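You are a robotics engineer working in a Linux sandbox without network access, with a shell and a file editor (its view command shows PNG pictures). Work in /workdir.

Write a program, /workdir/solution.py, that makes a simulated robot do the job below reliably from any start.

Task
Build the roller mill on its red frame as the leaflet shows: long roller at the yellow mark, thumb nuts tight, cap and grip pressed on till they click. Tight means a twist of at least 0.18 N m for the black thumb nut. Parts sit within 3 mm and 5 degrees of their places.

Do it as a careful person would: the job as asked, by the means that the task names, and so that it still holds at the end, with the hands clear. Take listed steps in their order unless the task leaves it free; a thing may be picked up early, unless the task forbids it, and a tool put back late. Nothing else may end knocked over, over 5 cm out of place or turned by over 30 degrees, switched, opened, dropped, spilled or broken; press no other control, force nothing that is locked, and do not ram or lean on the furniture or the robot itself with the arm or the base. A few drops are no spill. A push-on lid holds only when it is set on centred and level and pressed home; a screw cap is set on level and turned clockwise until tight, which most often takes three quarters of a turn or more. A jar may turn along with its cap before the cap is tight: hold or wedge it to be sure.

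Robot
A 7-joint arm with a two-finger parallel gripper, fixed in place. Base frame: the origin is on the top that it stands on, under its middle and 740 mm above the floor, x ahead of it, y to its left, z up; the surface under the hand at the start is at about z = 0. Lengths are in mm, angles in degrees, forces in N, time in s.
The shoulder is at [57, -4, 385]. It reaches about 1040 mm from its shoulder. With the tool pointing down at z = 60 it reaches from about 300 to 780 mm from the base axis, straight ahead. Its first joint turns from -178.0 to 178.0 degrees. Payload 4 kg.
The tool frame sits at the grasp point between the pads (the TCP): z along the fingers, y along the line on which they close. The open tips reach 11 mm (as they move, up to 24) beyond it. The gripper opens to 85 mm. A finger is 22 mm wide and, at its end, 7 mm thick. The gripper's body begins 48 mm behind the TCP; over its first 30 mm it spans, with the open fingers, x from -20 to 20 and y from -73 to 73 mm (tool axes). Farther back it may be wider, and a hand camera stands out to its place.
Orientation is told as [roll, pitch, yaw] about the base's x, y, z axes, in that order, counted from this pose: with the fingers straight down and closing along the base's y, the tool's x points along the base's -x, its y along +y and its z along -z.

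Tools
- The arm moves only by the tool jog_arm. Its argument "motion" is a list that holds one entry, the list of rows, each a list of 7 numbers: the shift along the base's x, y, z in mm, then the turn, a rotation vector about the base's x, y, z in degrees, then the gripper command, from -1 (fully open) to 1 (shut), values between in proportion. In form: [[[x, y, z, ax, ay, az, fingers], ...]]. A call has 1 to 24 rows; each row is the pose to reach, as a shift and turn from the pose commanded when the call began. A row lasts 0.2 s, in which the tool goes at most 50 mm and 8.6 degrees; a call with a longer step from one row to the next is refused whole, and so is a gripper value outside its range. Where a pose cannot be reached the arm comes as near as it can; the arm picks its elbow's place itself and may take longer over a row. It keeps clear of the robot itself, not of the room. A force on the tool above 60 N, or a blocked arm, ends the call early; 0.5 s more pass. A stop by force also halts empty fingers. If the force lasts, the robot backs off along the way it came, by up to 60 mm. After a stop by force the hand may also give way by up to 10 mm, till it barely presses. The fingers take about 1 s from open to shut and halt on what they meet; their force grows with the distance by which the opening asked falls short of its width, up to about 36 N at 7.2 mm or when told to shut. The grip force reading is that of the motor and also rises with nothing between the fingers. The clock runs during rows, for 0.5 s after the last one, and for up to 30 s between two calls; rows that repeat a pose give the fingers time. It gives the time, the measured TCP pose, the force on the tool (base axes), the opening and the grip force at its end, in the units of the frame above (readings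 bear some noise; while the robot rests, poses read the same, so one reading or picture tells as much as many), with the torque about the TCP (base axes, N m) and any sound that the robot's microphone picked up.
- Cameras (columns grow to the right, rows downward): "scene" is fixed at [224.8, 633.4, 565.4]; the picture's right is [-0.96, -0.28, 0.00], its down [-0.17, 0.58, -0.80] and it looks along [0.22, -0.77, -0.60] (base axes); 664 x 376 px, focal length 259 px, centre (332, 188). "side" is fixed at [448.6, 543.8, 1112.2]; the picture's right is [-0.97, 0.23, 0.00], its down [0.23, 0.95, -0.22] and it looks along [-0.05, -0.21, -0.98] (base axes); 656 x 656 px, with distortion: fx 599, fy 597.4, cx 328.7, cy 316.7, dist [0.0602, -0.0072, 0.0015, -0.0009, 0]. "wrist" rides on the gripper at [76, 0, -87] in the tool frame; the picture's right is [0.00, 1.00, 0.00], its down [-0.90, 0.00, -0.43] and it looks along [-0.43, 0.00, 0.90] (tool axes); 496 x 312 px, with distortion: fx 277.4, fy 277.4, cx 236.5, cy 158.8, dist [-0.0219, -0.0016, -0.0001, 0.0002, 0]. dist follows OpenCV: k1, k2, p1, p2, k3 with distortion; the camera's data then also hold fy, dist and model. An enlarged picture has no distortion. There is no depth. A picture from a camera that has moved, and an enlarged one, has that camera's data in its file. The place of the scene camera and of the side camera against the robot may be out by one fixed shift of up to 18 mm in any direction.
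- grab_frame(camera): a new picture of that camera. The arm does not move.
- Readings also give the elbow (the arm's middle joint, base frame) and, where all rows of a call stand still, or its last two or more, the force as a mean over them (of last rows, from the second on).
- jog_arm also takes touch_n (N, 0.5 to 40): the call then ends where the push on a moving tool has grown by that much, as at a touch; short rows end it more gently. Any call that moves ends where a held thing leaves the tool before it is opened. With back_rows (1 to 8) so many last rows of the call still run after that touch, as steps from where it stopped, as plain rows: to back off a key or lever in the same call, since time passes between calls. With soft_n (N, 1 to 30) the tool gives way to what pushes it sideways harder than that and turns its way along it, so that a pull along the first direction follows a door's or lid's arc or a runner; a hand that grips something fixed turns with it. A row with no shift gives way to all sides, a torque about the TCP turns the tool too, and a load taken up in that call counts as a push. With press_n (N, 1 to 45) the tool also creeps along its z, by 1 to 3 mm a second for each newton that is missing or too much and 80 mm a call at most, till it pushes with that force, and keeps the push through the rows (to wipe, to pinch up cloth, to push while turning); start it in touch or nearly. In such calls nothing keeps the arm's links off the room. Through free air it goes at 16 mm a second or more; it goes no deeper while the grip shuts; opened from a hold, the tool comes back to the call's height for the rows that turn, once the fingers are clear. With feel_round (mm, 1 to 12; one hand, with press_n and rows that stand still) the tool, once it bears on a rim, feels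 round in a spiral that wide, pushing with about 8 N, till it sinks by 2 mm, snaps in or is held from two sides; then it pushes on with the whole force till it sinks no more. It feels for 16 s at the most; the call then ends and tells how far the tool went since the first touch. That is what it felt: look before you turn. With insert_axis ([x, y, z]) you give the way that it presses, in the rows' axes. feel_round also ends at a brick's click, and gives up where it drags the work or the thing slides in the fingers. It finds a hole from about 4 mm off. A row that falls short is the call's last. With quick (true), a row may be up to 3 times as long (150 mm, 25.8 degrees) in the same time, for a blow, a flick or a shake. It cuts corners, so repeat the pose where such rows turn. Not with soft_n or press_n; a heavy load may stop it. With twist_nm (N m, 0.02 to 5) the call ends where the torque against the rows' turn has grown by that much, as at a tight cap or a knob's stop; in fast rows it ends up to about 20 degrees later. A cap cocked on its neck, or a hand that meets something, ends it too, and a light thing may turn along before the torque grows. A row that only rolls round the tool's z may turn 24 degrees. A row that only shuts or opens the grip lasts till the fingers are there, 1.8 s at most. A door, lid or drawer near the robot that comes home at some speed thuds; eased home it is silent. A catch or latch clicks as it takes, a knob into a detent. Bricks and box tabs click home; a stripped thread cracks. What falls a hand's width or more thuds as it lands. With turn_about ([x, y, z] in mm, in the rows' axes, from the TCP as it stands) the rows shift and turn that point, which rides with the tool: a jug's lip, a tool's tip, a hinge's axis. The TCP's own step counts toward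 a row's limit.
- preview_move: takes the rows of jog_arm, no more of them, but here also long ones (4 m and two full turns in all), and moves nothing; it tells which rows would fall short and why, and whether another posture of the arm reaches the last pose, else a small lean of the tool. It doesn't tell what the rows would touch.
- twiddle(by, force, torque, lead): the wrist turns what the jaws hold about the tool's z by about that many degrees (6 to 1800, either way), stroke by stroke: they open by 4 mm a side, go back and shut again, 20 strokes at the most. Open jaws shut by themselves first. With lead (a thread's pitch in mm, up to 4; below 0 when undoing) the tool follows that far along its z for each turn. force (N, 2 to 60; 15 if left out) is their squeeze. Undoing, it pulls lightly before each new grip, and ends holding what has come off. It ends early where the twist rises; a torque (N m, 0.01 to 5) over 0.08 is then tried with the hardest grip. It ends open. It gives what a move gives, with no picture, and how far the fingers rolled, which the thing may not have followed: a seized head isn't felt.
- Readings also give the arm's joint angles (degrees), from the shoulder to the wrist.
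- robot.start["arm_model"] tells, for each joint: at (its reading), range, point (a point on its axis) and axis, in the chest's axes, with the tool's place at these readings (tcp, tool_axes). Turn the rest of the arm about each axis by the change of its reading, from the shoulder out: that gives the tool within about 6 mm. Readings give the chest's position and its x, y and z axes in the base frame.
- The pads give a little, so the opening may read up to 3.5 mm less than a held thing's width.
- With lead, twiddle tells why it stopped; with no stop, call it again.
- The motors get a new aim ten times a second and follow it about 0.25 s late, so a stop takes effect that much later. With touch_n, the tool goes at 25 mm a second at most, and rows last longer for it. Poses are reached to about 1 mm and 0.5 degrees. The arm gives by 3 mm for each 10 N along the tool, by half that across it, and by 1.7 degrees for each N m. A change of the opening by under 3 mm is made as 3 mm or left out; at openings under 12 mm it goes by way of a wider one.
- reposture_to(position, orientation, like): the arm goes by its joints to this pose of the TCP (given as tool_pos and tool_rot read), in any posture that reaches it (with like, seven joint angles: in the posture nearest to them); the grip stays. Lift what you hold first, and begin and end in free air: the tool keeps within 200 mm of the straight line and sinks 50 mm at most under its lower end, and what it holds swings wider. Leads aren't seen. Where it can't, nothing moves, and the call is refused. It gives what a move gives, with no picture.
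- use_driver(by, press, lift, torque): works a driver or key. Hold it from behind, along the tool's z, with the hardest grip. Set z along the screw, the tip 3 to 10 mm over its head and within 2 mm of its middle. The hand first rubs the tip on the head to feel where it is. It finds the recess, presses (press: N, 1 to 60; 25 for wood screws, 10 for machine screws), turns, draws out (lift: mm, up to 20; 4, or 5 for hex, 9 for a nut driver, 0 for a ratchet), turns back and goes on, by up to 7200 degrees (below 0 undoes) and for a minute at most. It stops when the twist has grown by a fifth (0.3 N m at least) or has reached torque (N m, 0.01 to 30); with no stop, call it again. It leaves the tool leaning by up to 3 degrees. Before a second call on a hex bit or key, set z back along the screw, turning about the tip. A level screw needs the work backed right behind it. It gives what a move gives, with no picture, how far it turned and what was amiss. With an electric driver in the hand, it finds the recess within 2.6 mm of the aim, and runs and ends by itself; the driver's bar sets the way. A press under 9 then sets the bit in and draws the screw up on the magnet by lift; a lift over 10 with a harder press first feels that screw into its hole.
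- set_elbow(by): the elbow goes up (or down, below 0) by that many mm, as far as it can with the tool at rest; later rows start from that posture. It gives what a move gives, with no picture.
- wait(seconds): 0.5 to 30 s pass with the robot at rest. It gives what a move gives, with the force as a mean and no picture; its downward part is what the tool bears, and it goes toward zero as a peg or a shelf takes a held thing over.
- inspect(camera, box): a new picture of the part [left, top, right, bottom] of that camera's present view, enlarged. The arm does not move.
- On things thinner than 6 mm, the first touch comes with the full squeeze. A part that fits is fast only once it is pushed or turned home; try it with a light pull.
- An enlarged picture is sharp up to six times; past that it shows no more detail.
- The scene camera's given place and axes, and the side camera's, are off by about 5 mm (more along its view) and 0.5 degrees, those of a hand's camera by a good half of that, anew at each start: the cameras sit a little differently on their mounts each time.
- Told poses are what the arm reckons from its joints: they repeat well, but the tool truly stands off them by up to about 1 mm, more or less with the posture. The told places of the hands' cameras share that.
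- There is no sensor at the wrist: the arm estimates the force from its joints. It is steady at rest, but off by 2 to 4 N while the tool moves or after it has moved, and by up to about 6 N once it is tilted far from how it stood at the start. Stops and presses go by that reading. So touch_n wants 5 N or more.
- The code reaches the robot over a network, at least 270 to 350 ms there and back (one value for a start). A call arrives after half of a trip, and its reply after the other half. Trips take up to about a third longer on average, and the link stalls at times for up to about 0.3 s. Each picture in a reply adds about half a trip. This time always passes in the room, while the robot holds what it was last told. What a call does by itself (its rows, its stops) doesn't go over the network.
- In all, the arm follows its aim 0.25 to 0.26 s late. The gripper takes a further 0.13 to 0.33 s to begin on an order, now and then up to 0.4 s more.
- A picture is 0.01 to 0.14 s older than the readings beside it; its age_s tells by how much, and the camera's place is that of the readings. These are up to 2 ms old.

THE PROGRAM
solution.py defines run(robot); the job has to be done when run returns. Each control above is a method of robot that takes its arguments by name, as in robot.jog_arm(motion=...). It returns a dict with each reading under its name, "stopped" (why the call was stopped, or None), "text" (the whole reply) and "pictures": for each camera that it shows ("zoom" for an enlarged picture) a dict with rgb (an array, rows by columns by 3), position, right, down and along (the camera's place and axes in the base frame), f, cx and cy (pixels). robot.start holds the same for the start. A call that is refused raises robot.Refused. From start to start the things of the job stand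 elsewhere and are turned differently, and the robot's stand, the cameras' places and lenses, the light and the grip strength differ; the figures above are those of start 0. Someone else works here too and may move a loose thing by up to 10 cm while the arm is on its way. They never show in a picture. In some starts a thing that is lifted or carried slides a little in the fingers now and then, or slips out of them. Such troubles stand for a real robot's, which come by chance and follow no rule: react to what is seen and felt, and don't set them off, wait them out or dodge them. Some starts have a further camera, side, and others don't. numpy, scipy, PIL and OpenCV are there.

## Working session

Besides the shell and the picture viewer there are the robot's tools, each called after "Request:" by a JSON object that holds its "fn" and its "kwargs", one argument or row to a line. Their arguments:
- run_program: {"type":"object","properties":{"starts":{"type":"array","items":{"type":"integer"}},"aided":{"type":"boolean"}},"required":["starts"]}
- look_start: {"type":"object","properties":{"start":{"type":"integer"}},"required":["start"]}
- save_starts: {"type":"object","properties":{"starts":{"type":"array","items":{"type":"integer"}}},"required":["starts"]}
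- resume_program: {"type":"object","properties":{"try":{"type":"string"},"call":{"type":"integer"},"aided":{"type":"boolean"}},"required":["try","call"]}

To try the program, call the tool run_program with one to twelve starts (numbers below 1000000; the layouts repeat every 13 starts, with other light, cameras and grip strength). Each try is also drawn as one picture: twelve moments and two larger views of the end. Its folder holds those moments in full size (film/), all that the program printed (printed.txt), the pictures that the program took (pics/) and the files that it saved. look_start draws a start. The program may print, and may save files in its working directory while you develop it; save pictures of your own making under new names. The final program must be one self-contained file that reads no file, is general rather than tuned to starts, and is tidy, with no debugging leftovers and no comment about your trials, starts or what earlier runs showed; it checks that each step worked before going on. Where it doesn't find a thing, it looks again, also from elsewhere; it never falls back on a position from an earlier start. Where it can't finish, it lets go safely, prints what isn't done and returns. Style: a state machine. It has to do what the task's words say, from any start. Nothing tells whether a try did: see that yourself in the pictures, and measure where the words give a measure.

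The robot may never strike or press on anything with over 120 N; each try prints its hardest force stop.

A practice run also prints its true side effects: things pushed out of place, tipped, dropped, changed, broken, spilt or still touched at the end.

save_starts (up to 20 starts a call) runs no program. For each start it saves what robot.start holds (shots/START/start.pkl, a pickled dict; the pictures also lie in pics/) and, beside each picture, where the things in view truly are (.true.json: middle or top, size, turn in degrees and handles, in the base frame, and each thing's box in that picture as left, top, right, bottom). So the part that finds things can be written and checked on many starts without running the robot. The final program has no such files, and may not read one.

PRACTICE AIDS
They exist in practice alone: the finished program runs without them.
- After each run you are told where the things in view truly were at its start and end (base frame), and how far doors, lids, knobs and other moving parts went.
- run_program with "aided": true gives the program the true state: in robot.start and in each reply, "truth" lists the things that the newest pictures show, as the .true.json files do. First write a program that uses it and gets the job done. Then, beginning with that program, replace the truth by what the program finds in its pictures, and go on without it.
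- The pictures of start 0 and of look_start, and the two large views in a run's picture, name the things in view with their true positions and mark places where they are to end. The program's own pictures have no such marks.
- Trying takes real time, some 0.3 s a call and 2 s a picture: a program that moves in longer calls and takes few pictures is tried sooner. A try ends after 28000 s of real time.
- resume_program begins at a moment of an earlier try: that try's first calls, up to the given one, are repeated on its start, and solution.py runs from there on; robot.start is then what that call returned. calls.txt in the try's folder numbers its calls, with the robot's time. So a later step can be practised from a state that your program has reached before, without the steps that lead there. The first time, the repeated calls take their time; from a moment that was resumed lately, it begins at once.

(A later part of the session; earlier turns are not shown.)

Request:
{"fn": "run_program", "kwargs": {
  "starts": [26,16,18,20,22,34,36,37,38,27,28,30]
}}

```text
start 26: the program ran to its end; ended at 2158 s after 979 calls; force stops 0; side effects: none; picture: runs/031_start26/film.png
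truly, at the start (base frame, mm): bronze bush middle [414.0, 332.0, 9.0], turned 148.0 degrees; bronze bush middle [415.0, 63.0, 9.0], turned -7.0 degrees; long drive roller middle [679.0, 78.0, 69.0], turned 147.0 degrees; roller washer middle [647.0, 317.0, 39.0], turned -177.0 degrees; spacer tube middle [702.0, 319.0, 65.0], turned -177.0 degrees; cheek panel middle [707.0, 205.0, 65.0], turned -177.0 degrees; roller gear middle [-14.0, 263.0, 10.0], turned -135.0 degrees; bronze bush middle [472.0, 323.0, 9.0], turned -22.0 degrees; bronze bush middle [269.0, 394.0, 9.0], turned 139.0 degrees; short idler roller middle [579.0, 137.0, 60.0], turned 40.0 degrees; roller washer middle [649.0, 262.0, 39.0], turned -177.0 degrees; spacer tube middle [704.0, 265.0, 65.0], turned -177.0 degrees; cheek panel middle [657.0, 202.0, 65.0], turned -177.0 degrees; roller gear middle [150.0, 95.0, 10.0], turned 156.0 degrees; bearing plate middle [300.0, 48.0, 6.0], turned 174.0 degrees; crank arm middle [-126.0, 186.0, 18.0], turned -152.0 degrees
truly, at the end (base frame, mm): bronze bush middle [357.0, 170.0, 29.0], turned 93.0 degrees; bronze bush middle [507.0, 54.0, 10.0], turned 6.0 degrees; long drive roller middle [357.0, 170.0, 93.0], turned -168.0 degrees; roller washer middle [323.0, 169.0, 101.0], turned -165.0 degrees; spacer tube middle [274.0, 170.0, 67.0], turned 134.0 degrees; cheek panel middle [298.0, 170.0, 67.0], turned -180.0 degrees; roller gear middle [-14.0, 263.0, 10.0], turned -135.0 degrees; bronze bush middle [323.0, 170.0, 29.0], turned 92.0 degrees; bronze bush middle [356.0, 169.0, 115.0], turned -179.0 degrees; short idler roller middle [323.0, 169.0, 84.0], turned 74.0 degrees; roller washer middle [356.0, 170.0, 101.0], turned 177.0 degrees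; spacer tube middle [406.0, 170.0, 67.0], turned -165.0 degrees; cheek panel middle [382.0, 170.0, 67.0], turned -180.0 degrees; roller gear middle [150.0, 95.0, 10.0], turned 156.0 degrees; bearing plate middle [339.0, 170.0, 110.0], turned 180.0 degrees; crank arm middle [-126.0, 186.0, 18.0], turned -152.0 degrees
upper bush on the short roller: the bush is no longer there
upper bush on the short roller: the part slipped out of the fingers
Not done: upper bush on the short roller, thumb nut at the marked side, thumb nut at the other side, gear on the long roller, gear on the short roller, crank, grip, cap

start 16: the program ran to its end; ended at 2487 s after 975 calls; force stops 0; side effects: none; picture: runs/031_start16/film.png
truly, at the start (base frame, mm): bronze bush middle [357.0, 435.0, 9.0], turned 121.0 degrees; bronze bush middle [506.0, 493.0, 9.0], turned 87.0 degrees; long drive roller middle [705.0, 185.0, 69.0], turned -128.0 degrees; roller washer middle [698.0, 397.0, 39.0], turned 173.0 degrees; spacer tube middle [753.0, 390.0, 65.0], turned 173.0 degrees; cheek panel middle [738.0, 276.0, 65.0], turned 173.0 degrees; roller gear middle [455.0, 162.0, 10.0], turned 164.0 degrees; bronze bush middle [491.0, 363.0, 9.0], turned -66.0 degrees; bronze bush middle [487.0, 257.0, 23.0], turned -34.0 degrees; short idler roller middle [589.0, 125.0, 60.0], turned -35.0 degrees; roller washer middle [691.0, 342.0, 39.0], turned 173.0 degrees; spacer tube middle [746.0, 335.0, 65.0], turned 173.0 degrees; cheek panel middle [689.0, 282.0, 65.0], turned 173.0 degrees; roller gear middle [35.0, 480.0, 10.0], turned 87.0 degrees; bearing plate middle [261.0, 138.0, 6.0], turned 19.0 degrees; crank arm middle [114.0, 458.0, 18.0], turned 78.0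 degrees
truly, at the end (base frame, mm): bronze bush middle [408.0, 270.0, 115.0], turned 95.0 degrees; bronze bush middle [373.0, 270.0, 115.0], turned 82.0 degrees; long drive roller middle [408.0, 270.0, 93.0], turned -116.0 degrees; roller washer middle [372.0, 270.0, 101.0], turned 145.0 degrees; spacer tube middle [324.0, 270.0, 67.0], turned 135.0 degrees; cheek panel middle [349.0, 270.0, 67.0], turned 0.0 degrees; roller gear middle [455.0, 162.0, 10.0], turned 164.0 degrees; bronze bush middle [372.0, 270.0, 29.0], turned -95.0 degrees; bronze bush middle [408.0, 270.0, 29.0], turned -19.0 degrees; short idler roller middle [372.0, 270.0, 84.0], turned -5.0 degrees; roller washer middle [408.0, 270.0, 101.0], turned 169.0 degrees; spacer tube middle [456.0, 270.0, 67.0], turned 135.0 degrees; cheek panel middle [432.0, 270.0, 67.0], turned -180.0 degrees; roller gear middle [35.0, 480.0, 10.0], turned 87.0 degrees; bearing plate middle [390.0, 269.0, 110.0], turned 0.0 degrees; crank arm middle [114.0, 458.0, 18.0], turned 78.0 degrees
cheek panel at the other side: the cheek panel at the other side does not sit in its place
upper bush on the long roller: the bush is no longer there
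thumb nut at the marked side: the part slipped out of the fingers
thumb nut at the marked side: the part slipped out of the fingers
Not done: thumb nut at the other side, gear on the long roller, gear on the short roller, crank, grip, cap

start 18: the program ran to its end; ended at 2006 s after 831 calls; force stops 0; side effects: none; picture: runs/031_start18/film.png
truly, at the start (base frame, mm): bronze bush middle [420.0, -195.0, 9.0], turned -96.0 degrees; bronze bush middle [692.0, 12.0, 9.0], turned 80.0 degrees; long drive roller middle [560.0, -312.0, 69.0], turned 61.0 degrees; roller washer middle [744.0, -205.0, 39.0], turned 136.0 degrees; spacer tube middle [783.0, -243.0, 65.0], turned 136.0 degrees; cheek panel middle [703.0, -326.0, 65.0], turned 136.0 degrees; roller gear middle [330.0, -85.0, 10.0], turned -54.0 degrees; bronze bush middle [813.0, -150.0, 9.0], turned 49.0 degrees; bronze bush middle [523.0, -3.0, 9.0], turned -65.0 degrees; short idler roller middle [478.0, -250.0, 60.0], turned 36.0 degrees; roller washer middle [705.0, -244.0, 39.0], turned 136.0 degrees; spacer tube middle [745.0, -283.0, 65.0], turned 136.0 degrees; cheek panel middle [667.0, -291.0, 65.0], turned 136.0 degrees; roller gear middle [303.0, 246.0, 10.0], turned 103.0 degrees; bearing plate middle [218.0, 152.0, 6.0], turned 163.0 degrees; crank arm middle [257.0, 292.0, 18.0], turned 44.0 degrees
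truly, at the end (base frame, mm): bronze bush middle [419.0, -38.0, 29.0], turned -155.0 degrees; bronze bush middle [443.0, -62.0, 115.0], turned 96.0 degrees; long drive roller middle [443.0, -62.0, 93.0], turned 74.0 degrees; roller washer middle [419.0, -38.0, 101.0], turned 130.0 degrees; spacer tube middle [385.0, -3.0, 67.0], turned 75.0 degrees; cheek panel middle [402.0, -20.0, 67.0], turned 135.0 degrees; roller gear middle [443.0, -62.0, 134.0], turned 134.0 degrees; bronze bush middle [419.0, -38.0, 115.0], turned -31.0 degrees; bronze bush middle [443.0, -62.0, 29.0], turned -114.0 degrees; short idler roller middle [419.0, -38.0, 84.0], turned 54.0 degrees; roller washer middle [443.0, -62.0, 101.0], turned 119.0 degrees; spacer tube middle [478.0, -96.0, 67.0], turned 120.0 degrees; cheek panel middle [461.0, -79.0, 67.0], turned 135.0 degrees; roller gear middle [419.0, -38.0, 134.0], turned 0.0 degrees; bearing plate middle [431.0, -49.0, 110.0], turned 135.0 degrees; crank arm middle [476.0, -53.0, 161.0], turned 15.0 degrees
cheek panel at the other side: the cheek panel at the other side does not sit in its place
gear on the long roller: the gear is no longer there
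gear on the short roller: the gear is no longer there
The mill is built.

start 20: the program ran to its end; ended at 2312 s after 967 calls; force stops 0; side effects: none; picture: runs/031_start20/film.png
truly, at the start (base frame, mm): bronze bush middle [365.0, 373.0, 9.0], turned 88.0 degrees; bronze bush middle [536.0, 294.0, 9.0], turned 145.0 degrees; long drive roller middle [656.0, 167.0, 69.0], turned 33.0 degrees; roller washer middle [696.0, 374.0, 39.0], turned 176.0 degrees; spacer tube middle [751.0, 370.0, 65.0], turned 176.0 degrees; cheek panel middle [743.0, 255.0, 65.0], turned 176.0 degrees; roller gear middle [161.0, 403.0, 10.0], turned -103.0 degrees; bronze bush middle [751.0, 176.0, 9.0], turned 20.0 degrees; bronze bush middle [774.0, 460.0, 9.0], turned -94.0 degrees; short idler roller middle [577.0, 166.0, 60.0], turned 13.0 degrees; roller washer middle [692.0, 319.0, 39.0], turned 176.0 degrees; spacer tube middle [747.0, 315.0, 65.0], turned 176.0 degrees; cheek panel middle [693.0, 259.0, 65.0], turned 176.0 degrees; roller gear middle [-61.0, 326.0, 10.0], turned -62.0 degrees; bearing plate middle [90.0, 301.0, 6.0], turned -170.0 degrees; crank arm middle [408.0, 425.0, 18.0], turned 70.0 degrees
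truly, at the end (base frame, mm): bronze bush middle [406.0, 270.0, 115.0], turned 137.0 degrees; bronze bush middle [372.0, 270.0, 115.0], turned -140.0 degrees; long drive roller middle [406.0, 270.0, 93.0], turned 61.0 degrees; roller washer middle [373.0, 270.0, 101.0], turned 145.0 degrees; spacer tube middle [324.0, 270.0, 67.0], turned 134.0 degrees; cheek panel middle [348.0, 270.0, 67.0], turned 0.0 degrees; roller gear middle [406.0, 270.0, 134.0], turned 178.0 degrees; bronze bush middle [407.0, 270.0, 29.0], turned 52.0 degrees; bronze bush middle [373.0, 270.0, 29.0], turned 50.0 degrees; short idler roller middle [373.0, 270.0, 84.0], turned 40.0 degrees; roller washer middle [407.0, 269.0, 101.0], turned -178.0 degrees; spacer tube middle [456.0, 270.0, 67.0], turned 134.0 degrees; cheek panel middle [431.0, 270.0, 67.0], turned -180.0 degrees; roller gear middle [373.0, 270.0, 134.0], turned 166.0 degrees; bearing plate middle [389.0, 270.0, 110.0], turned 0.0 degrees; crank arm middle [423.0, 299.0, 161.0], turned 60.0 degrees
bearing plate: the part slipped out of the fingers
gear on the long roller: the part slipped out of the fingers
gear on the short roller: the gear is no longer there
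gear on the short roller: the part slipped out of the fingers
The mill is built.

start 22: the program ran to its end; ended at 637 s after 259 calls; force stops 0; side effects: none; picture: runs/031_start22/film.png
truly, at the start (base frame, mm): bronze bush middle [469.0, 25.0, 9.0], turned -119.0 degrees; bronze bush middle [602.0, 24.0, 9.0], turned 139.0 degrees; long drive roller middle [559.0, -35.0, 69.0], turned 7.0 degrees; roller washer middle [736.0, 259.0, 39.0], turned 179.0 degrees; spacer tube middle [791.0, 258.0, 65.0], turned 179.0 degrees; cheek panel middle [790.0, 143.0, 65.0], turned 179.0 degrees; roller gear middle [381.0, 294.0, 10.0], turned 136.0 degrees; bronze bush middle [457.0, 231.0, 9.0], turned -175.0 degrees; bronze bush middle [392.0, 25.0, 9.0], turned -110.0 degrees; short idler roller middle [519.0, 33.0, 16.0], turned -179.0 degrees; roller washer middle [736.0, 204.0, 39.0], turned 179.0 degrees; spacer tube middle [791.0, 203.0, 65.0], turned 179.0 degrees; cheek panel middle [740.0, 144.0, 65.0], turned 179.0 degrees; roller gear middle [192.0, 241.0, 10.0], turned -110.0 degrees; bearing plate middle [230.0, -14.0, 6.0], turned -176.0 degrees; crank arm middle [150.0, 132.0, 18.0], turned -135.0 degrees
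truly, at the end (base frame, mm): bronze bush middle [373.0, 120.0, 29.0], turned -94.0 degrees; bronze bush middle [602.0, 24.0, 9.0], turned 139.0 degrees; long drive roller middle [407.0, 120.0, 93.0], turned 38.0 degrees; roller washer middle [736.0, 259.0, 39.0], turned 179.0 degrees; spacer tube middle [791.0, 258.0, 65.0], turned 179.0 degrees; cheek panel middle [348.0, 120.0, 67.0], turned 0.0 degrees; roller gear middle [381.0, 294.0, 10.0], turned 136.0 degrees; bronze bush middle [457.0, 231.0, 9.0], turned -175.0 degrees; bronze bush middle [407.0, 120.0, 29.0], turned 146.0 degrees; short idler roller middle [519.0, 33.0, 16.0], turned -179.0 degrees; roller washer middle [736.0, 204.0, 39.0], turned 179.0 degrees; spacer tube middle [791.0, 203.0, 65.0], turned 179.0 degrees; cheek panel middle [432.0, 120.0, 67.0], turned 180.0 degrees; roller gear middle [192.0, 241.0, 10.0], turned -110.0 degrees; bearing plate middle [230.0, -14.0, 6.0], turned -176.0 degrees; crank arm middle [150.0, 132.0, 18.0], turned -135.0 degrees
short roller: there is no short roller that the hand can take
short roller: there is no short roller that the hand can take
short roller: there is no short roller that the hand can take
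short roller: there is no short roller that the hand can take
Not done: short roller, washer on the long roller, washer on the short roller, spacer tube at the marked side, spacer tube at the other side, bearing plate, upper bush on the long roller, upper bush on the short roller, thumb nut at the marked side, thumb nut at the other side, gear on the long roller, gear on the short roller, crank, grip, cap

start 34: the program ran to its end; ended at 2207 s after 824 calls; force stops 0; side effects: none; picture: runs/031_start34/film.png
truly, at the start (base frame, mm): bronze bush middle [330.0, 303.0, 9.0], turned -8.0 degrees; bronze bush middle [424.0, 333.0, 9.0], turned -113.0 degrees; long drive roller middle [618.0, 95.0, 69.0], turned -173.0 degrees; roller washer middle [669.0, 299.0, 39.0], turned -178.0 degrees; spacer tube middle [724.0, 301.0, 65.0], turned -178.0 degrees; cheek panel middle [728.0, 186.0, 65.0], turned -178.0 degrees; roller gear middle [468.0, 109.0, 10.0], turned 57.0 degrees; bronze bush middle [796.0, 338.0, 9.0], turned 12.0 degrees; bronze bush middle [640.0, 381.0, 9.0], turned 89.0 degrees; short idler roller middle [553.0, 90.0, 60.0], turned 94.0 degrees; roller washer middle [671.0, 244.0, 39.0], turned -178.0 degrees; spacer tube middle [726.0, 246.0, 65.0], turned -178.0 degrees; cheek panel middle [678.0, 185.0, 65.0], turned -178.0 degrees; roller gear middle [187.0, 291.0, 10.0], turned 146.0 degrees; bearing plate middle [-72.0, 307.0, 6.0], turned 1.0 degrees; crank arm middle [278.0, 88.0, 18.0], turned -64.0 degrees
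truly, at the end (base frame, mm): bronze bush middle [357.0, 220.0, 29.0], turned -94.0 degrees; bronze bush middle [323.0, 220.0, 29.0], turned 9.0 degrees; long drive roller middle [358.0, 220.0, 93.0], turned -125.0 degrees; roller washer middle [324.0, 221.0, 101.0], turned -152.0 degrees; spacer tube middle [274.0, 220.0, 67.0], turned -30.0 degrees; cheek panel middle [298.0, 220.0, 67.0], turned -180.0 degrees; roller gear middle [358.0, 220.0, 134.0], turned 58.0 degrees; bronze bush middle [323.0, 221.0, 115.0], turned -59.0 degrees; bronze bush middle [357.0, 220.0, 115.0], turned 123.0 degrees; short idler roller middle [323.0, 221.0, 84.0], turned 132.0 degrees; roller washer middle [358.0, 221.0, 101.0], turned -140.0 degrees; spacer tube middle [406.0, 220.0, 67.0], turned -165.0 degrees; cheek panel middle [381.0, 220.0, 67.0], turned -180.0 degrees; roller gear middle [323.0, 220.0, 134.0], turned 77.0 degrees; bearing plate middle [340.0, 220.0, 110.0], turned 180.0 degrees; crank arm middle [375.0, 250.0, 161.0], turned 60.0 degrees
cheek panel at the marked side: the cheek panel at the marked side does not sit in its place
Not done: grip, cap

start 36: the program ran to its end; ended at 1294 s after 552 calls; force stops 0; side effects: none; picture: runs/031_start36/film.png
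truly, at the start (base frame, mm): bronze bush middle [618.0, 422.0, 9.0], turned -87.0 degrees; bronze bush middle [520.0, 278.0, 9.0], turned -110.0 degrees; long drive roller middle [561.0, 136.0, 69.0], turned -65.0 degrees; roller washer middle [714.0, 333.0, 39.0], turned 171.0 degrees; spacer tube middle [768.0, 324.0, 65.0], turned 171.0 degrees; cheek panel middle [750.0, 210.0, 65.0], turned 171.0 degrees; roller gear middle [304.0, 343.0, 10.0], turned 22.0 degrees; bronze bush middle [508.0, 82.0, 9.0], turned 90.0 degrees; bronze bush middle [627.0, 85.0, 9.0], turned -97.0 degrees; short idler roller middle [497.0, 191.0, 74.0], turned 167.0 degrees; roller washer middle [705.0, 278.0, 39.0], turned 171.0 degrees; spacer tube middle [759.0, 270.0, 65.0], turned 171.0 degrees; cheek panel middle [700.0, 218.0, 65.0], turned 171.0 degrees; roller gear middle [235.0, 112.0, 10.0], turned 150.0 degrees; bearing plate middle [386.0, 97.0, 6.0], turned 178.0 degrees; crank arm middle [169.0, 206.0, 18.0], turned -156.0 degrees
truly, at the end (base frame, mm): bronze bush middle [618.0, 422.0, 9.0], turned -87.0 degrees; bronze bush middle [407.0, 219.0, 31.0], turned -147.0 degrees; long drive roller middle [400.0, 203.0, 93.0], turned -36.0 degrees; roller washer middle [373.0, 219.0, 101.0], turned 151.0 degrees; spacer tube middle [325.0, 220.0, 67.0], turned 119.0 degrees; cheek panel middle [348.0, 220.0, 67.0], turned -180.0 degrees; roller gear middle [304.0, 343.0, 10.0], turned 22.0 degrees; bronze bush middle [373.0, 220.0, 29.0], turned 74.0 degrees; bronze bush middle [627.0, 85.0, 9.0], turned -97.0 degrees; short idler roller middle [372.0, 219.0, 84.0], turned -179.0 degrees; roller washer middle [398.0, 201.0, 100.0], turned 173.0 degrees; spacer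 tube middle [456.0, 220.0, 67.0], turned 132.0 degrees; cheek panel middle [432.0, 220.0, 67.0], turned 180.0 degrees; roller gear middle [235.0, 112.0, 10.0], turned 150.0 degrees; bearing plate middle [408.0, 143.0, 13.0], turned -180.0 degrees; crank arm middle [169.0, 206.0, 18.0], turned -156.0 degrees
bearing plate: the part slipped out of the fingers
bearing plate: the part slipped out of the fingers
Not done: bearing plate, upper bush on the long roller, upper bush on the short roller, thumb nut at the marked side, thumb nut at the other side, gear on the long roller, gear on the short roller, crank, grip, cap

start 37: the program ran to its end; ended at 2237 s after 894 calls; force stops 0; side effects: none; picture: runs/031_start37/film.png
truly, at the start (base frame, mm): bronze bush middle [327.0, 362.0, 9.0], turned 122.0 degrees; bronze bush middle [385.0, 357.0, 9.0], turned 94.0 degrees; long drive roller middle [725.0, 117.0, 69.0], turned 34.0 degrees; roller washer middle [715.0, 322.0, 39.0], turned 180.0 degrees; spacer tube middle [770.0, 322.0, 65.0], turned 180.0 degrees; cheek panel middle [770.0, 207.0, 65.0], turned 180.0 degrees; roller gear middle [393.0, 106.0, 10.0], turned -42.0 degrees; bronze bush middle [513.0, 148.0, 9.0], turned -172.0 degrees; bronze bush middle [610.0, 409.0, 9.0], turned 26.0 degrees; short idler roller middle [643.0, 121.0, 60.0], turned -158.0 degrees; roller washer middle [715.0, 267.0, 39.0], turned 180.0 degrees; spacer tube middle [770.0, 267.0, 65.0], turned 180.0 degrees; cheek panel middle [720.0, 207.0, 65.0], turned 180.0 degrees; roller gear middle [219.0, 308.0, 10.0], turned 3.0 degrees; bearing plate middle [238.0, 127.0, 6.0], turned 112.0 degrees; crank arm middle [-21.0, 377.0, 18.0],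 turned -69.0 degrees
truly, at the end (base frame, mm): 
cheek panel at the other side: the part slipped out of the fingers
spacer tube at the other side: the cheek panel at the marked side does not sit in its place
upper bush on the long roller: the fingers did not close on the part
upper bush on the long roller: the bush is no longer there
upper bush on the long roller: the part slipped out of the fingers
gear on the short roller: the gear is no longer there
The mill is built.

start 38: the program ran to its end; ended at 4643 s after 1879 calls; force stops 0; side effects: none; picture: runs/031_start38/film.png
truly, at the start (base frame, mm): bronze bush middle [418.0, 303.0, 9.0], turned 62.0 degrees; bronze bush middle [374.0, 366.0, 9.0], turned 160.0 degrees; long drive roller middle [689.0, 133.0, 69.0], turned -107.0 degrees; roller washer middle [666.0, 347.0, 39.0], turned -169.0 degrees; spacer tube middle [720.0, 357.0, 65.0], turned -169.0 degrees; cheek panel middle [741.0, 244.0, 65.0], turned -169.0 degrees; roller gear middle [373.0, 111.0, 10.0], turned 36.0 degrees; bronze bush middle [817.0, 339.0, 9.0], turned 62.0 degrees; bronze bush middle [330.0, 337.0, 9.0], turned 7.0 degrees; short idler roller middle [614.0, 161.0, 60.0], turned 98.0 degrees; roller washer middle [676.0, 293.0, 39.0], turned -169.0 degrees; spacer tube middle [730.0, 303.0, 65.0], turned -169.0 degrees; cheek panel middle [692.0, 235.0, 65.0], turned -169.0 degrees; roller gear middle [255.0, 299.0, 10.0], turned -72.0 degrees; bearing plate middle [194.0, 168.0, 6.0], turned 143.0 degrees; crank arm middle [224.0, 390.0, 18.0], turned -26.0 degrees
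truly, at the end (base frame, mm): bronze bush middle [407.0, 220.0, 29.0], turned 17.0 degrees; bronze bush middle [407.0, 220.0, 115.0], turned 141.0 degrees; long drive roller middle [407.0, 220.0, 93.0], turned -92.0 degrees; roller washer middle [373.0, 220.0, 101.0], turned 173.0 degrees; spacer tube middle [324.0, 220.0, 67.0], turned 135.0 degrees; cheek panel middle [349.0, 220.0, 67.0], turned -180.0 degrees; roller gear middle [373.0, 111.0, 10.0], turned 36.0 degrees; bronze bush middle [373.0, 220.0, 115.0], turned -7.0 degrees; bronze bush middle [373.0, 220.0, 29.0], turned 6.0 degrees; short idler roller middle [373.0, 220.0, 84.0], turned 98.0 degrees; roller washer middle [407.0, 219.0, 101.0], turned 178.0 degrees; spacer tube middle [457.0, 220.0, 67.0], turned 150.0 degrees; cheek panel middle [432.0, 220.0, 67.0], turned 180.0 degrees; roller gear middle [255.0, 299.0, 10.0], turned -72.0 degrees; bearing plate middle [389.0, 220.0, 110.0], turned 180.0 degrees; crank arm middle [224.0, 390.0, 18.0], turned -26.0 degrees
cheek panel at the marked side: the cheek panel at the marked side does not sit in its place
thumb nut at the marked side: the thumb nut at the marked side does not sit in its place
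thumb nut at the marked side: the part would not go in
thumb nut at the marked side: the arm was stopped on its way
thumb nut at the marked side: the thumb nut is no longer there
thumb nut at the marked side: the part would not go in
thumb nut at the marked side: the part would not go in
thumb nut at the marked side: the part would not go in
thumb nut at the marked side: the part would not go in
thumb nut at the marked side: the part would not go in
thumb nut at the marked side: the part would not go in
Not done: thumb nut at the marked side, thumb nut at the other side, gear on the long roller, gear on the short roller, crank, grip, cap

start 27: the program ran to its end; ended at 1990 s after 809 calls; force stops 0; side effects: none; picture: runs/031_start27/film.png
truly, at the start (base frame, mm): bronze bush middle [644.0, 418.0, 9.0], turned -129.0 degrees; bronze bush middle [641.0, 83.0, 9.0], turned 56.0 degrees; long drive roller middle [735.0, 135.0, 69.0], turned 125.0 degrees; roller washer middle [683.0, 337.0, 39.0], turned 178.0 degrees; spacer tube middle [738.0, 335.0, 65.0], turned 178.0 degrees; cheek panel middle [733.0, 220.0, 65.0], turned 178.0 degrees; roller gear middle [415.0, 386.0, 10.0], turned 25.0 degrees; bronze bush middle [383.0, 103.0, 9.0], turned -61.0 degrees; bronze bush middle [483.0, 129.0, 9.0], turned -26.0 degrees; short idler roller middle [595.0, 133.0, 60.0], turned 35.0 degrees; roller washer middle [680.0, 282.0, 39.0], turned 178.0 degrees; spacer tube middle [735.0, 280.0, 65.0], turned 178.0 degrees; cheek panel middle [683.0, 222.0, 65.0], turned 178.0 degrees; roller gear middle [63.0, 306.0, 10.0], turned -3.0 degrees; bearing plate middle [249.0, 103.0, 6.0], turned 164.0 degrees; crank arm middle [175.0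, 251.0, 18.0], turned -61.0 degrees
truly, at the end (base frame, mm): bronze bush middle [372.0, 220.0, 115.0], turned -137.0 degrees; bronze bush middle [407.0, 220.0, 115.0], turned 118.0 degrees; long drive roller middle [407.0, 220.0, 93.0], turned 120.0 degrees; roller washer middle [372.0, 221.0, 101.0], turned -178.0 degrees; spacer tube middle [324.0, 220.0, 67.0], turned 119.0 degrees; cheek panel middle [349.0, 220.0, 67.0], turned 0.0 degrees; roller gear middle [407.0, 220.0, 134.0], turned -7.0 degrees; bronze bush middle [373.0, 220.0, 29.0], turned 178.0 degrees; bronze bush middle [406.0, 220.0, 29.0], turned -11.0 degrees; short idler roller middle [372.0, 220.0, 84.0], turned 46.0 degrees; roller washer middle [407.0, 220.0, 101.0], turned 147.0 degrees; spacer tube middle [457.0, 220.0, 67.0], turned 134.0 degrees; cheek panel middle [432.0, 220.0, 67.0], turned -180.0 degrees; roller gear middle [372.0, 220.0, 134.0], turned -128.0 degrees; bearing plate middle [389.0, 220.0, 110.0], turned -180.0 degrees; crank arm middle [423.0, 250.0, 161.0], turned 61.0 degrees
gear on the short roller: the gear is no longer there
grip: the part slipped out of the fingers
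The mill is built.

start 28: the program ran to its end; ended at 1878 s after 802 calls; force stops 0; side effects: none; picture: runs/031_start28/film.png
truly, at the start (base frame, mm): bronze bush middle [448.0, 82.0, 9.0], turned -46.0 degrees; bronze bush middle [817.0, 356.0, 9.0], turned -24.0 degrees; long drive roller middle [562.0, 153.0, 69.0], turned 168.0 degrees; roller washer middle [697.0, 260.0, 39.0], turned -159.0 degrees; spacer tube middle [749.0, 280.0, 65.0], turned -159.0 degrees; cheek panel middle [790.0, 172.0, 65.0], turned -159.0 degrees; roller gear middle [257.0, 354.0, 10.0], turned -113.0 degrees; bronze bush middle [387.0, 432.0, 9.0], turned 41.0 degrees; bronze bush middle [476.0, 316.0, 9.0], turned 138.0 degrees; short idler roller middle [481.0, 144.0, 60.0], turned 103.0 degrees; roller washer middle [717.0, 208.0, 39.0], turned -159.0 degrees; spacer tube middle [769.0, 228.0, 65.0], turned -159.0 degrees; cheek panel middle [744.0, 154.0, 65.0], turned -159.0 degrees; roller gear middle [365.0, 49.0, 10.0], turned -31.0 degrees; bearing plate middle [191.0, 107.0, 6.0], turned -163.0 degrees; crank arm middle [-31.0, 285.0, 18.0], turned -90.0 degrees
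truly, at the end (base frame, mm): bronze bush middle [374.0, 220.0, 29.0], turned -121.0 degrees; bronze bush middle [373.0, 220.0, 115.0], turned -90.0 degrees; long drive roller middle [407.0, 219.0, 93.0], turned -118.0 degrees; roller washer middle [406.0, 219.0, 101.0], turned -134.0 degrees; spacer tube middle [456.0, 220.0, 67.0], turned 150.0 degrees; cheek panel middle [349.0, 220.0, 67.0], turned 0.0 degrees; roller gear middle [373.0, 220.0, 134.0], turned 140.0 degrees; bronze bush middle [407.0, 220.0, 115.0], turned 32.0 degrees; bronze bush middle [407.0, 220.0, 29.0], turned 101.0 degrees; short idler roller middle [373.0, 220.0, 84.0], turned 146.0 degrees; roller washer middle [374.0, 220.0, 101.0], turned -139.0 degrees; spacer tube middle [324.0, 220.0, 67.0], turned 150.0 degrees; cheek panel middle [432.0, 220.0, 67.0], turned -180.0 degrees; roller gear middle [407.0, 219.0, 134.0], turned -66.0 degrees; bearing plate middle [390.0, 220.0, 110.0], turned -180.0 degrees; crank arm middle [423.0, 249.0, 161.0], turned 61.0 degrees
cheek panel at the marked side: the cheek panel at the marked side does not sit in its place
cheek panel at the marked side: the cheek panel at the marked side does not sit in its place
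The mill is built.

start 30: the program ran to its end; ended at 1939 s after 821 calls; force stops 0; side effects: none; picture: runs/031_start30/film.png
truly, at the start (base frame, mm): bronze bush middle [354.0, 487.0, 9.0], turned -174.0 degrees; bronze bush middle [503.0, 184.0, 9.0], turned 57.0 degrees; long drive roller middle [665.0, 167.0, 69.0], turned 113.0 degrees; roller washer middle [653.0, 375.0, 39.0], turned -178.0 degrees; spacer tube middle [708.0, 377.0, 65.0], turned -178.0 degrees; cheek panel middle [712.0, 262.0, 65.0], turned -178.0 degrees; roller gear middle [1.0, 286.0, 10.0], turned -157.0 degrees; bronze bush middle [506.0, 452.0, 9.0], turned -130.0 degrees; bronze bush middle [417.0, 126.0, 9.0], turned -139.0 degrees; short idler roller middle [568.0, 132.0, 60.0], turned 22.0 degrees; roller washer middle [655.0, 320.0, 39.0], turned -178.0 degrees; spacer tube middle [710.0, 322.0, 65.0], turned -178.0 degrees; cheek panel middle [662.0, 260.0, 65.0], turned -178.0 degrees; roller gear middle [173.0, 353.0, 10.0], turned 4.0 degrees; bearing plate middle [177.0, 119.0, 6.0], turned -178.0 degrees; crank arm middle [54.0, 429.0, 18.0], turned 97.0 degrees
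truly, at the end (base frame, mm): bronze bush middle [358.0, 270.0, 115.0], turned -169.0 degrees; bronze bush middle [323.0, 270.0, 29.0], turned 25.0 degrees; long drive roller middle [357.0, 270.0, 93.0], turned 123.0 degrees; roller washer middle [323.0, 270.0, 101.0], turned -168.0 degrees; spacer tube middle [274.0, 270.0, 67.0], turned 119.0 degrees; cheek panel middle [298.0, 270.0, 67.0], turned 180.0 degrees; roller gear middle [323.0, 270.0, 134.0], turned -75.0 degrees; bronze bush middle [323.0, 270.0, 115.0], turned -140.0 degrees; short idler roller middle [323.0, 270.0, 84.0], turned 42.0 degrees; roller washer middle [358.0, 270.0, 101.0], turned 138.0 degrees; spacer tube middle [406.0, 271.0, 67.0], turned 145.0 degrees; cheek panel middle [382.0, 270.0, 67.0], turned -180.0 degrees; roller gear middle [358.0, 270.0, 134.0], turned -122.0 degrees; bearing plate middle [340.0, 270.0, 110.0], turned 180.0 degrees; crank arm middle [374.0, 300.0, 161.0], turned 61.0 degrees; black thumb nut middle [274.0, 270.0, 124.0], turned 109.0 degrees
thumb nut at the marked side: the part slipped out of the fingers
gear on the short roller: the gear is no longer there
gear on the short roller: there is no gear that the hand can take
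The mill is built.
```

```bash
cd /workdir; cat dev/lg; dev/lg 031_start26 2>/dev/null | head -0; for s in 26; do grep -n "TROUBLE\|  plan\|found\|second look" runs/031_start$s/log.txt | awk -F: '$1>900' | cut -c1-170 | tail -60; done
```

```text
#!/bin/bash
# lg RUN_START [pattern] : the log without readings
d=$(ls -d /workdir/runs/$(printf %03d ${1%_*})_start${1#*_})
grep -v "   read" $d/log.txt | grep -vE "${2:-identify|travel|found|ends|mounting|pads|board|close|leaflet}" | cut -c1-${W:-190}
928:[1029]   second look 192 193 bush [507.56  53.88  10.94] tilt 90.0 score 0.56 from 0.61
929:[1029] found bush [507.56  53.88  10.94] 90.0
931:[1032]   plan bush [507.56  53.88  10.94] tilt 90.0 lean 0.0 stage Care(wary=6, room=0.8, air=18.0, drops=(0, 1, 2.5, 4))
964:[1056]   second look 198 199 bush [506.51  53.14  10.95] tilt 90.0 score 0.55 from 0.6
965:[1056] found bush [506.51  53.14  10.95] 90.0
967:[1060]   plan bush [506.51  53.14  10.95] tilt 90.0 lean 0.0 stage Care(wary=6, room=0.8, air=18.0, drops=(0, 1, 2.5, 4))
1000:[1083]   second look 204 205 bush [507.23  53.35  10.97] tilt 90.0 score 0.55 from 0.6
1001:[1083] found bush [507.23  53.35  10.97] 90.0
1003:[1085]   plan bush [507.23  53.35  10.97] tilt 90.0 lean 0.0 stage Care(wary=6, room=0.8, air=18.0, drops=(0, 1, 2.5, 4))
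1036:[1115]   second look 210 211 bush [507.06  53.63  10.92] tilt 90.0 score 0.55 from 0.59
1037:[1115] found bush [507.06  53.63  10.92] 90.0
1039:[1122]   plan bush [507.06  53.63  10.92] tilt 90.0 lean 0.0 stage Care(wary=6, room=0.8, air=18.0, drops=(0, 1, 2.5, 4))
1072:[1155]   second look 216 217 bush [507.23  53.35  10.95] tilt 90.0 score 0.55 from 0.59
1073:[1155] found bush [507.23  53.35  10.95] 90.0
1075:[1161]   plan bush [507.23  53.35  10.95] tilt 90.0 lean 0.0 stage Care(wary=6, room=0.8, air=18.0, drops=(0, 1, 2.5, 4))
1108:[1187]   second look 222 223 bush [507.25  53.53  10.97] tilt 90.0 score 0.56 from 0.61
1109:[1187] found bush [507.25  53.53  10.97] 90.0
1111:[1191]   plan bush [507.25  53.53  10.97] tilt 90.0 lean 0.0 stage Care(wary=6, room=0.8, air=18.0, drops=(0, 1, 2.5, 4))
1144:[1216]   second look 228 229 bush [507.23  53.46  10.94] tilt 90.0 score 0.55 from 0.59
1145:[1216] found bush [507.23  53.46  10.94] 90.0
1147:[1219]   plan bush [507.23  53.46  10.94] tilt 90.0 lean 0.0 stage Care(wary=6, room=0.8, air=18.0, drops=(0, 1, 2.5, 4))
1180:[1242]   second look 234 235 bush [506.76  53.75  10.95] tilt 90.0 score 0.56 from 0.61
1181:[1242] found bush [506.76  53.75  10.95] 90.0
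1183:[1245]   plan bush [506.76  53.75  10.95] tilt 90.0 lean 0.0 stage Care(wary=6, room=0.8, air=18.0, drops=(0, 1, 2.5, 4))
1216:[1269]   second look 240 241 bush [507.01  54.55  10.95] tilt 90.0 score 0.56 from 0.61
1217:[1269] found bush [507.01  54.55  10.95] 90.0
1219:[1272]   plan bush [507.01  54.55  10.95] tilt 90.0 lean 0.0 stage Care(wary=6, room=0.8, air=18.0, drops=(0, 1, 2.5, 4))
1252:[1298]   second look 246 247 bush [506.75  54.07  10.96] tilt 90.0 score 0.54 from 0.6
1253:[1298] found bush [506.75  54.07  10.96] 90.0
1255:[1302]   plan bush [506.75  54.07  10.96] tilt 90.0 lean 0.0 stage Care(wary=6, room=0.8, air=18.0, drops=(0, 1, 2.5, 4))
1288:[1323]   second look 252 253 bush [506.86  53.37  10.96] tilt 90.0 score 0.56 from 0.6
1289:[1323] found bush [506.86  53.37  10.96] 90.0
1291:[1325]   plan bush [506.86  53.37  10.96] tilt 90.0 lean 0.0 stage Care(wary=6, room=0.8, air=18.0, drops=(0, 1, 2.5, 4))
```

```bash
cd /workdir && for s in 16 34; do echo "== $s"; grep -n "TROUBLE\|  plan\|second look" runs/031_start$s/log.txt | sed 's/Care(.*//' | cut -c1-130 | tail -34 | awk 'NR<14 || NR>31'; done; echo == 22; grep -n "TROUBLE\|  plan\|found\|second look\|mistak" runs/031_start22/log.txt | sed 's/Care(.*//' | cut -c1-130 | tail -22
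```

```text
== 16
723:[1152]   plan bearing plate [261.71 138.4    6.2 ] tilt 0.0 lean 15.0 direct 
764:[1180]   plan bush [358.68 435.83   8.99] tilt 0.0 lean 0.0 direct 
773:[1182] TROUBLE the bush is no longer there
784:[1187]   plan bush [319.72 483.79   9.07] tilt 0.0 lean 0.0 direct 
825:[1215]   plan bush [507.25 492.65   9.15] tilt 0.0 lean 0.0 direct 
860:[1235]   plan thumb nut [192.74 360.53   8.08] tilt 0.0 lean 0.0 direct 
873:[1241] TROUBLE the part slipped out of the fingers
887:[1249]   plan thumb nut [192.08 359.21   8.05] tilt 0.0 lean 0.0 direct 
906:[1259] TROUBLE the part slipped out of the fingers
929:[1280]   second look 204 205 thumb nut [-166.05  359.76   14.11] tilt 90.0 score 0.52 from 0.46
932:[1280]   plan thumb nut [217.   458.39   8.04] tilt 0.0 lean 0.0 direct 
979:[1389]   plan thumb nut [-166.05  359.76   14.11] tilt 90.0 lean 20.0 direct 
1000:[1405]   second look 214 215 thumb nut [-155.79  360.44   14.08] tilt 90.0 score 0.52 from 0.51
1251:[1629]   plan thumb nut [-155.69  359.66   14.14] tilt 90.0 lean 20.0 direct 
1271:[1643]   second look 249 250 thumb nut [-155.86  360.4    14.11] tilt 90.0 score 0.54 from 0.58
1274:[1649]   plan thumb nut [-155.86  360.4    14.11] tilt 90.0 lean 20.0 direct 
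== 34
214:[362] TROUBLE the cheek panel at the marked side does not sit in its place
218:[362]   plan cheek panel [379.93 220.61  66.21] tilt 2.99 lean 4.52 direct 
255:[383]   plan cheek panel [728.65 187.48  64.65] tilt 0.0 lean 0.0 direct 
294:[417]   plan long roller [618.84  96.23  69.08] tilt 0.0 lean 0.0 direct 
332:[451]   plan short roller [553.78  91.07  59.59] tilt 0.0 lean 0.0 direct 
367:[472]   plan washer [671.52 245.46  38.8 ] tilt 0.0 lean 0.0 direct 
407:[501]   plan washer [669.54 300.43  38.8 ] tilt 0.0 lean 0.0 direct 
447:[530]   plan spacer tube [726.49 247.45  65.  ] tilt 0.0 lean 0.0 direct 
484:[556]   plan spacer tube [724.5  302.41  65.  ] tilt 0.0 lean 7.5 direct 
523:[589]   plan bearing plate [-71.91 307.93   6.29] tilt 0.0 lean 0.0 direct 
562:[619]   plan bush [640.21 382.2    9.06] tilt 0.0 lean 0.0 direct 
598:[649]   plan bush [796.61 339.23   9.07] tilt 0.0 lean 15.0 direct 
638:[677]   plan thumb nut [154.18 399.     8.11] tilt 0.0 lean 0.0 direct 
1061:[1261]   plan grip [-10.38 253.15  11.15] tilt 90.0 lean 20.0 direct 
1079:[1281]   plan grip [-10.87 253.36  11.26] tilt 90.0 lean 40.0 direct 
1097:[1303]   plan grip [-11.05 253.49  11.21] tilt 90.0 lean 40.0 direct 
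== 22
72:[268] found thumb nut [ 82.73 296.79   8.02] 0.0
77:[292]   second look 22 34 crank [506.85  34.78  30.17] tilt 101.59 score 0.49 from 0.53
78:[292] found crank [506.85  34.78  30.17] 101.59
88:[332]   second look 36 39 short roller [521.35  33.86  16.27] tilt 90.0 score 0.55 from 0.53
89:[332] found short roller [521.35  33.86  16.27] 90.0
98:[343] found bearing plate [230.4  -15.39   6.1 ] 0.0
112:[358] found grip [ 15.67 311.12  10.81] 90.0
114:[368]   plan bush [393.32  24.48   8.94] tilt 0.0 lean 0.0 direct 
149:[389]   plan bush [470.29  24.56   8.98] tilt 0.0 lean 0.0 direct 
189:[416]   plan cheek panel [741.02 143.44  64.65] tilt 0.0 lean 0.0 direct 
225:[441]   plan cheek panel [791.01 142.92  64.65] tilt 0.0 lean 7.5 direct 
264:[472]   plan long roller [560.31 -35.43  69.05] tilt 0.0 lean 0.0 direct 
299:[532] TROUBLE there is no short roller that the hand can take
310:[547]   second look 84 85 short roller [519.59  33.    16.3 ] tilt 90.0 score 0.47 from 0.4
311:[547] found short roller [519.59  33.    16.3 ] 90.0
313:[580] TROUBLE there is no short roller that the hand can take
324:[596]   second look 87 88 short roller [519.79  32.85  16.3 ] tilt 90.0 score 0.48 from 0.39
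325:[596] found short roller [519.79  32.85  16.3 ] 90.0
327:[659] TROUBLE there is no short roller that the hand can take
338:[678]   second look 90 91 short roller [519.78  33.16  16.29] tilt 90.0 score 0.48 from 0.39
339:[678] found short roller [519.78  33.16  16.29] 90.0
341:[718] TROUBLE there is no short roller that the hand can take
```

```bash
cd /workdir && export OMP_NUM_THREADS=1; sed -n '660,720p' runs/031_start34/log.txt | grep -v "   read" | cut -c1-150 | head -5;  grep -n "  plan" runs/031_start34/log.txt | sed 's/Care(.*//' | cut -c1-130 | tail -22 | head -0; grep -n "  plan grip\|plan crank" runs/031_start34/log.txt | sed 's/Care(.*//' | cut -c1-130 | head -8; L=$(grep -n "  plan grip" runs/031_start34/log.txt | head -1 | cut -d: -f1); sed -n "$L,+24p" runs/031_start34/log.txt | cut -c1-200
```

```text
[694]     settle [ 0.17 -0.16  0.05] [-0.03  0.13  0.13]
[694]     settle [ 0.17 -0.16  0.05] [-0.03  0.13  0.13]
[695]   lowered to [-0.18  0.05  6.25] above 6.5 F [-1.2  0.6  0.6]
[720]   nut now at [-0.08  0.38  3.36] 870.0
[743]   nut now at [-0.18  0.02  0.85] 1590.0
822:[956]   plan crank [278.13  89.95  17.9 ] tilt 0.0 lean 22.5 direct 
864:[1018]   plan grip [-11.43 243.24  11.  ] tilt 90.0 lean 20.0 direct 
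888:[1046]   plan grip [-10.88 244.51  11.05] tilt 90.0 lean 20.0 direct 
911:[1068]   plan grip [-10.9  244.66  10.99] tilt 90.0 lean 40.0 direct 
934:[1090]   plan grip [-10.62 245.05  10.96] tilt 90.0 lean 40.0 direct 
953:[1122]   plan grip [-10.87 244.76  11.  ] tilt 90.0 lean 40.0 direct 
977:[1160]   plan grip [-11.28 244.79  10.95] tilt 90.0 lean 40.0 direct 
998:[1187]   plan grip [-11.05 245.05  11.  ] tilt 90.0 lean 40.0 direct 
[1018]   plan grip [-11.43 243.24  11.  ] tilt 90.0 lean 20.0 direct Care(wary=0.0, room=0.8, air=7, drops=(0, 1, 2.5, 4))
[1018] STATE DRAG grip
[1021]    read 1678.1 [369.7 240.6 227.4] F [-1.2 -2.5 -0.8] gap 0.0  
[1022]   travel 2 legs to [ -9.3  251.19  72.42] [ 75.25  52.02 -30.   123.4   30.13  31.71 -52.58] [[370.0, 286.0, 227.0]]
[1023]    read 1680.1 [369.6 286.1 227.1] F [-1.2 -4.3  0.8] gap 0.0  
[1024]    read 1684.6 [130.7 292.4 121.7] F [ 1.1 -1.7  0. ] gap 0.0  
[1025]    read 1689.1 [-10.  250.8  72.6] F [ 1.6  0.6 -0.1] gap 0.0  
[1026]    read 1691.1 [ -9.7 251.6  53.7] F [ 2.   0.2 -0.2] gap 0.0  
[1027]    read 1693.9 [ -9.1 251.5  44.9] F [0.5 0.1 1.4] gap 0.0  
[1028]    read 1697.4 [ 29.9 273.9  43.9] F [ 1.5 -0.8 -1.3] gap 0.0  
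[1029]    read 1699.4 [ 29.3 273.7  64. ] F [ 0.8 -1.8 -2. ] gap 0.0  
[1030]    read 1703.1 [ 29.7 274.2 117.9] F [ 0.6 -1.6 -1.1] gap 0.0  
[1030] STATE FIND_PARTS grip
[1031]    read 1705.9 [ 29.7 274.  117.6] F [ 0.7 -1.6 -1. ] gap 84.9  
[1031]   travel 1 legs to [ 40.88 345.49 348.4 ] [ 45.52  17.63 -60.   106.57  16.77  65.36 -31.47] []
[1032]    read 1708.5 [ 40.7 345.4 348.4] F [ 0.4 -0.6 -0.9] gap 84.9  
[1032]    read 1710.0 [ 41.  345.5 348.2] F [ 0.4 -0.4 -0.8] gap 84.9  
[1035]   identify 184 [-12.49 243.5   10.  ] [('grip', 90, 0.62), ('grip', 90, 0.44), ('grip', 180, 0.01)]
[1036]   travel 1 legs to [-73.08 296.24 359.42] [ 51.87  30.36 -90.   108.18  31.66  74.38 -11.3 ] []
[1037]    read 1714.4 [-73.6 295.8 359.4] F [1.9 0.4 0.1] gap 84.9  
[1037]    read 1715.8 [-73.2 296.  359.3] F [2.  0.4 0.1] gap 84.9  
[1039]   second look 184 185 grip [-10.88 244.51  11.05] tilt 90.0 score 0.63 from 0.62
[1039] found grip [-10.88 244.51  11.05] 90.0
[1039] STATE PLAN grip
[1046]   plan grip [-10.88 244.51  11.05] tilt 90.0 lean 20.0 direct Care(wary=0.0, room=0.8, air=7, drops=(0, 1, 2.5, 4))
```

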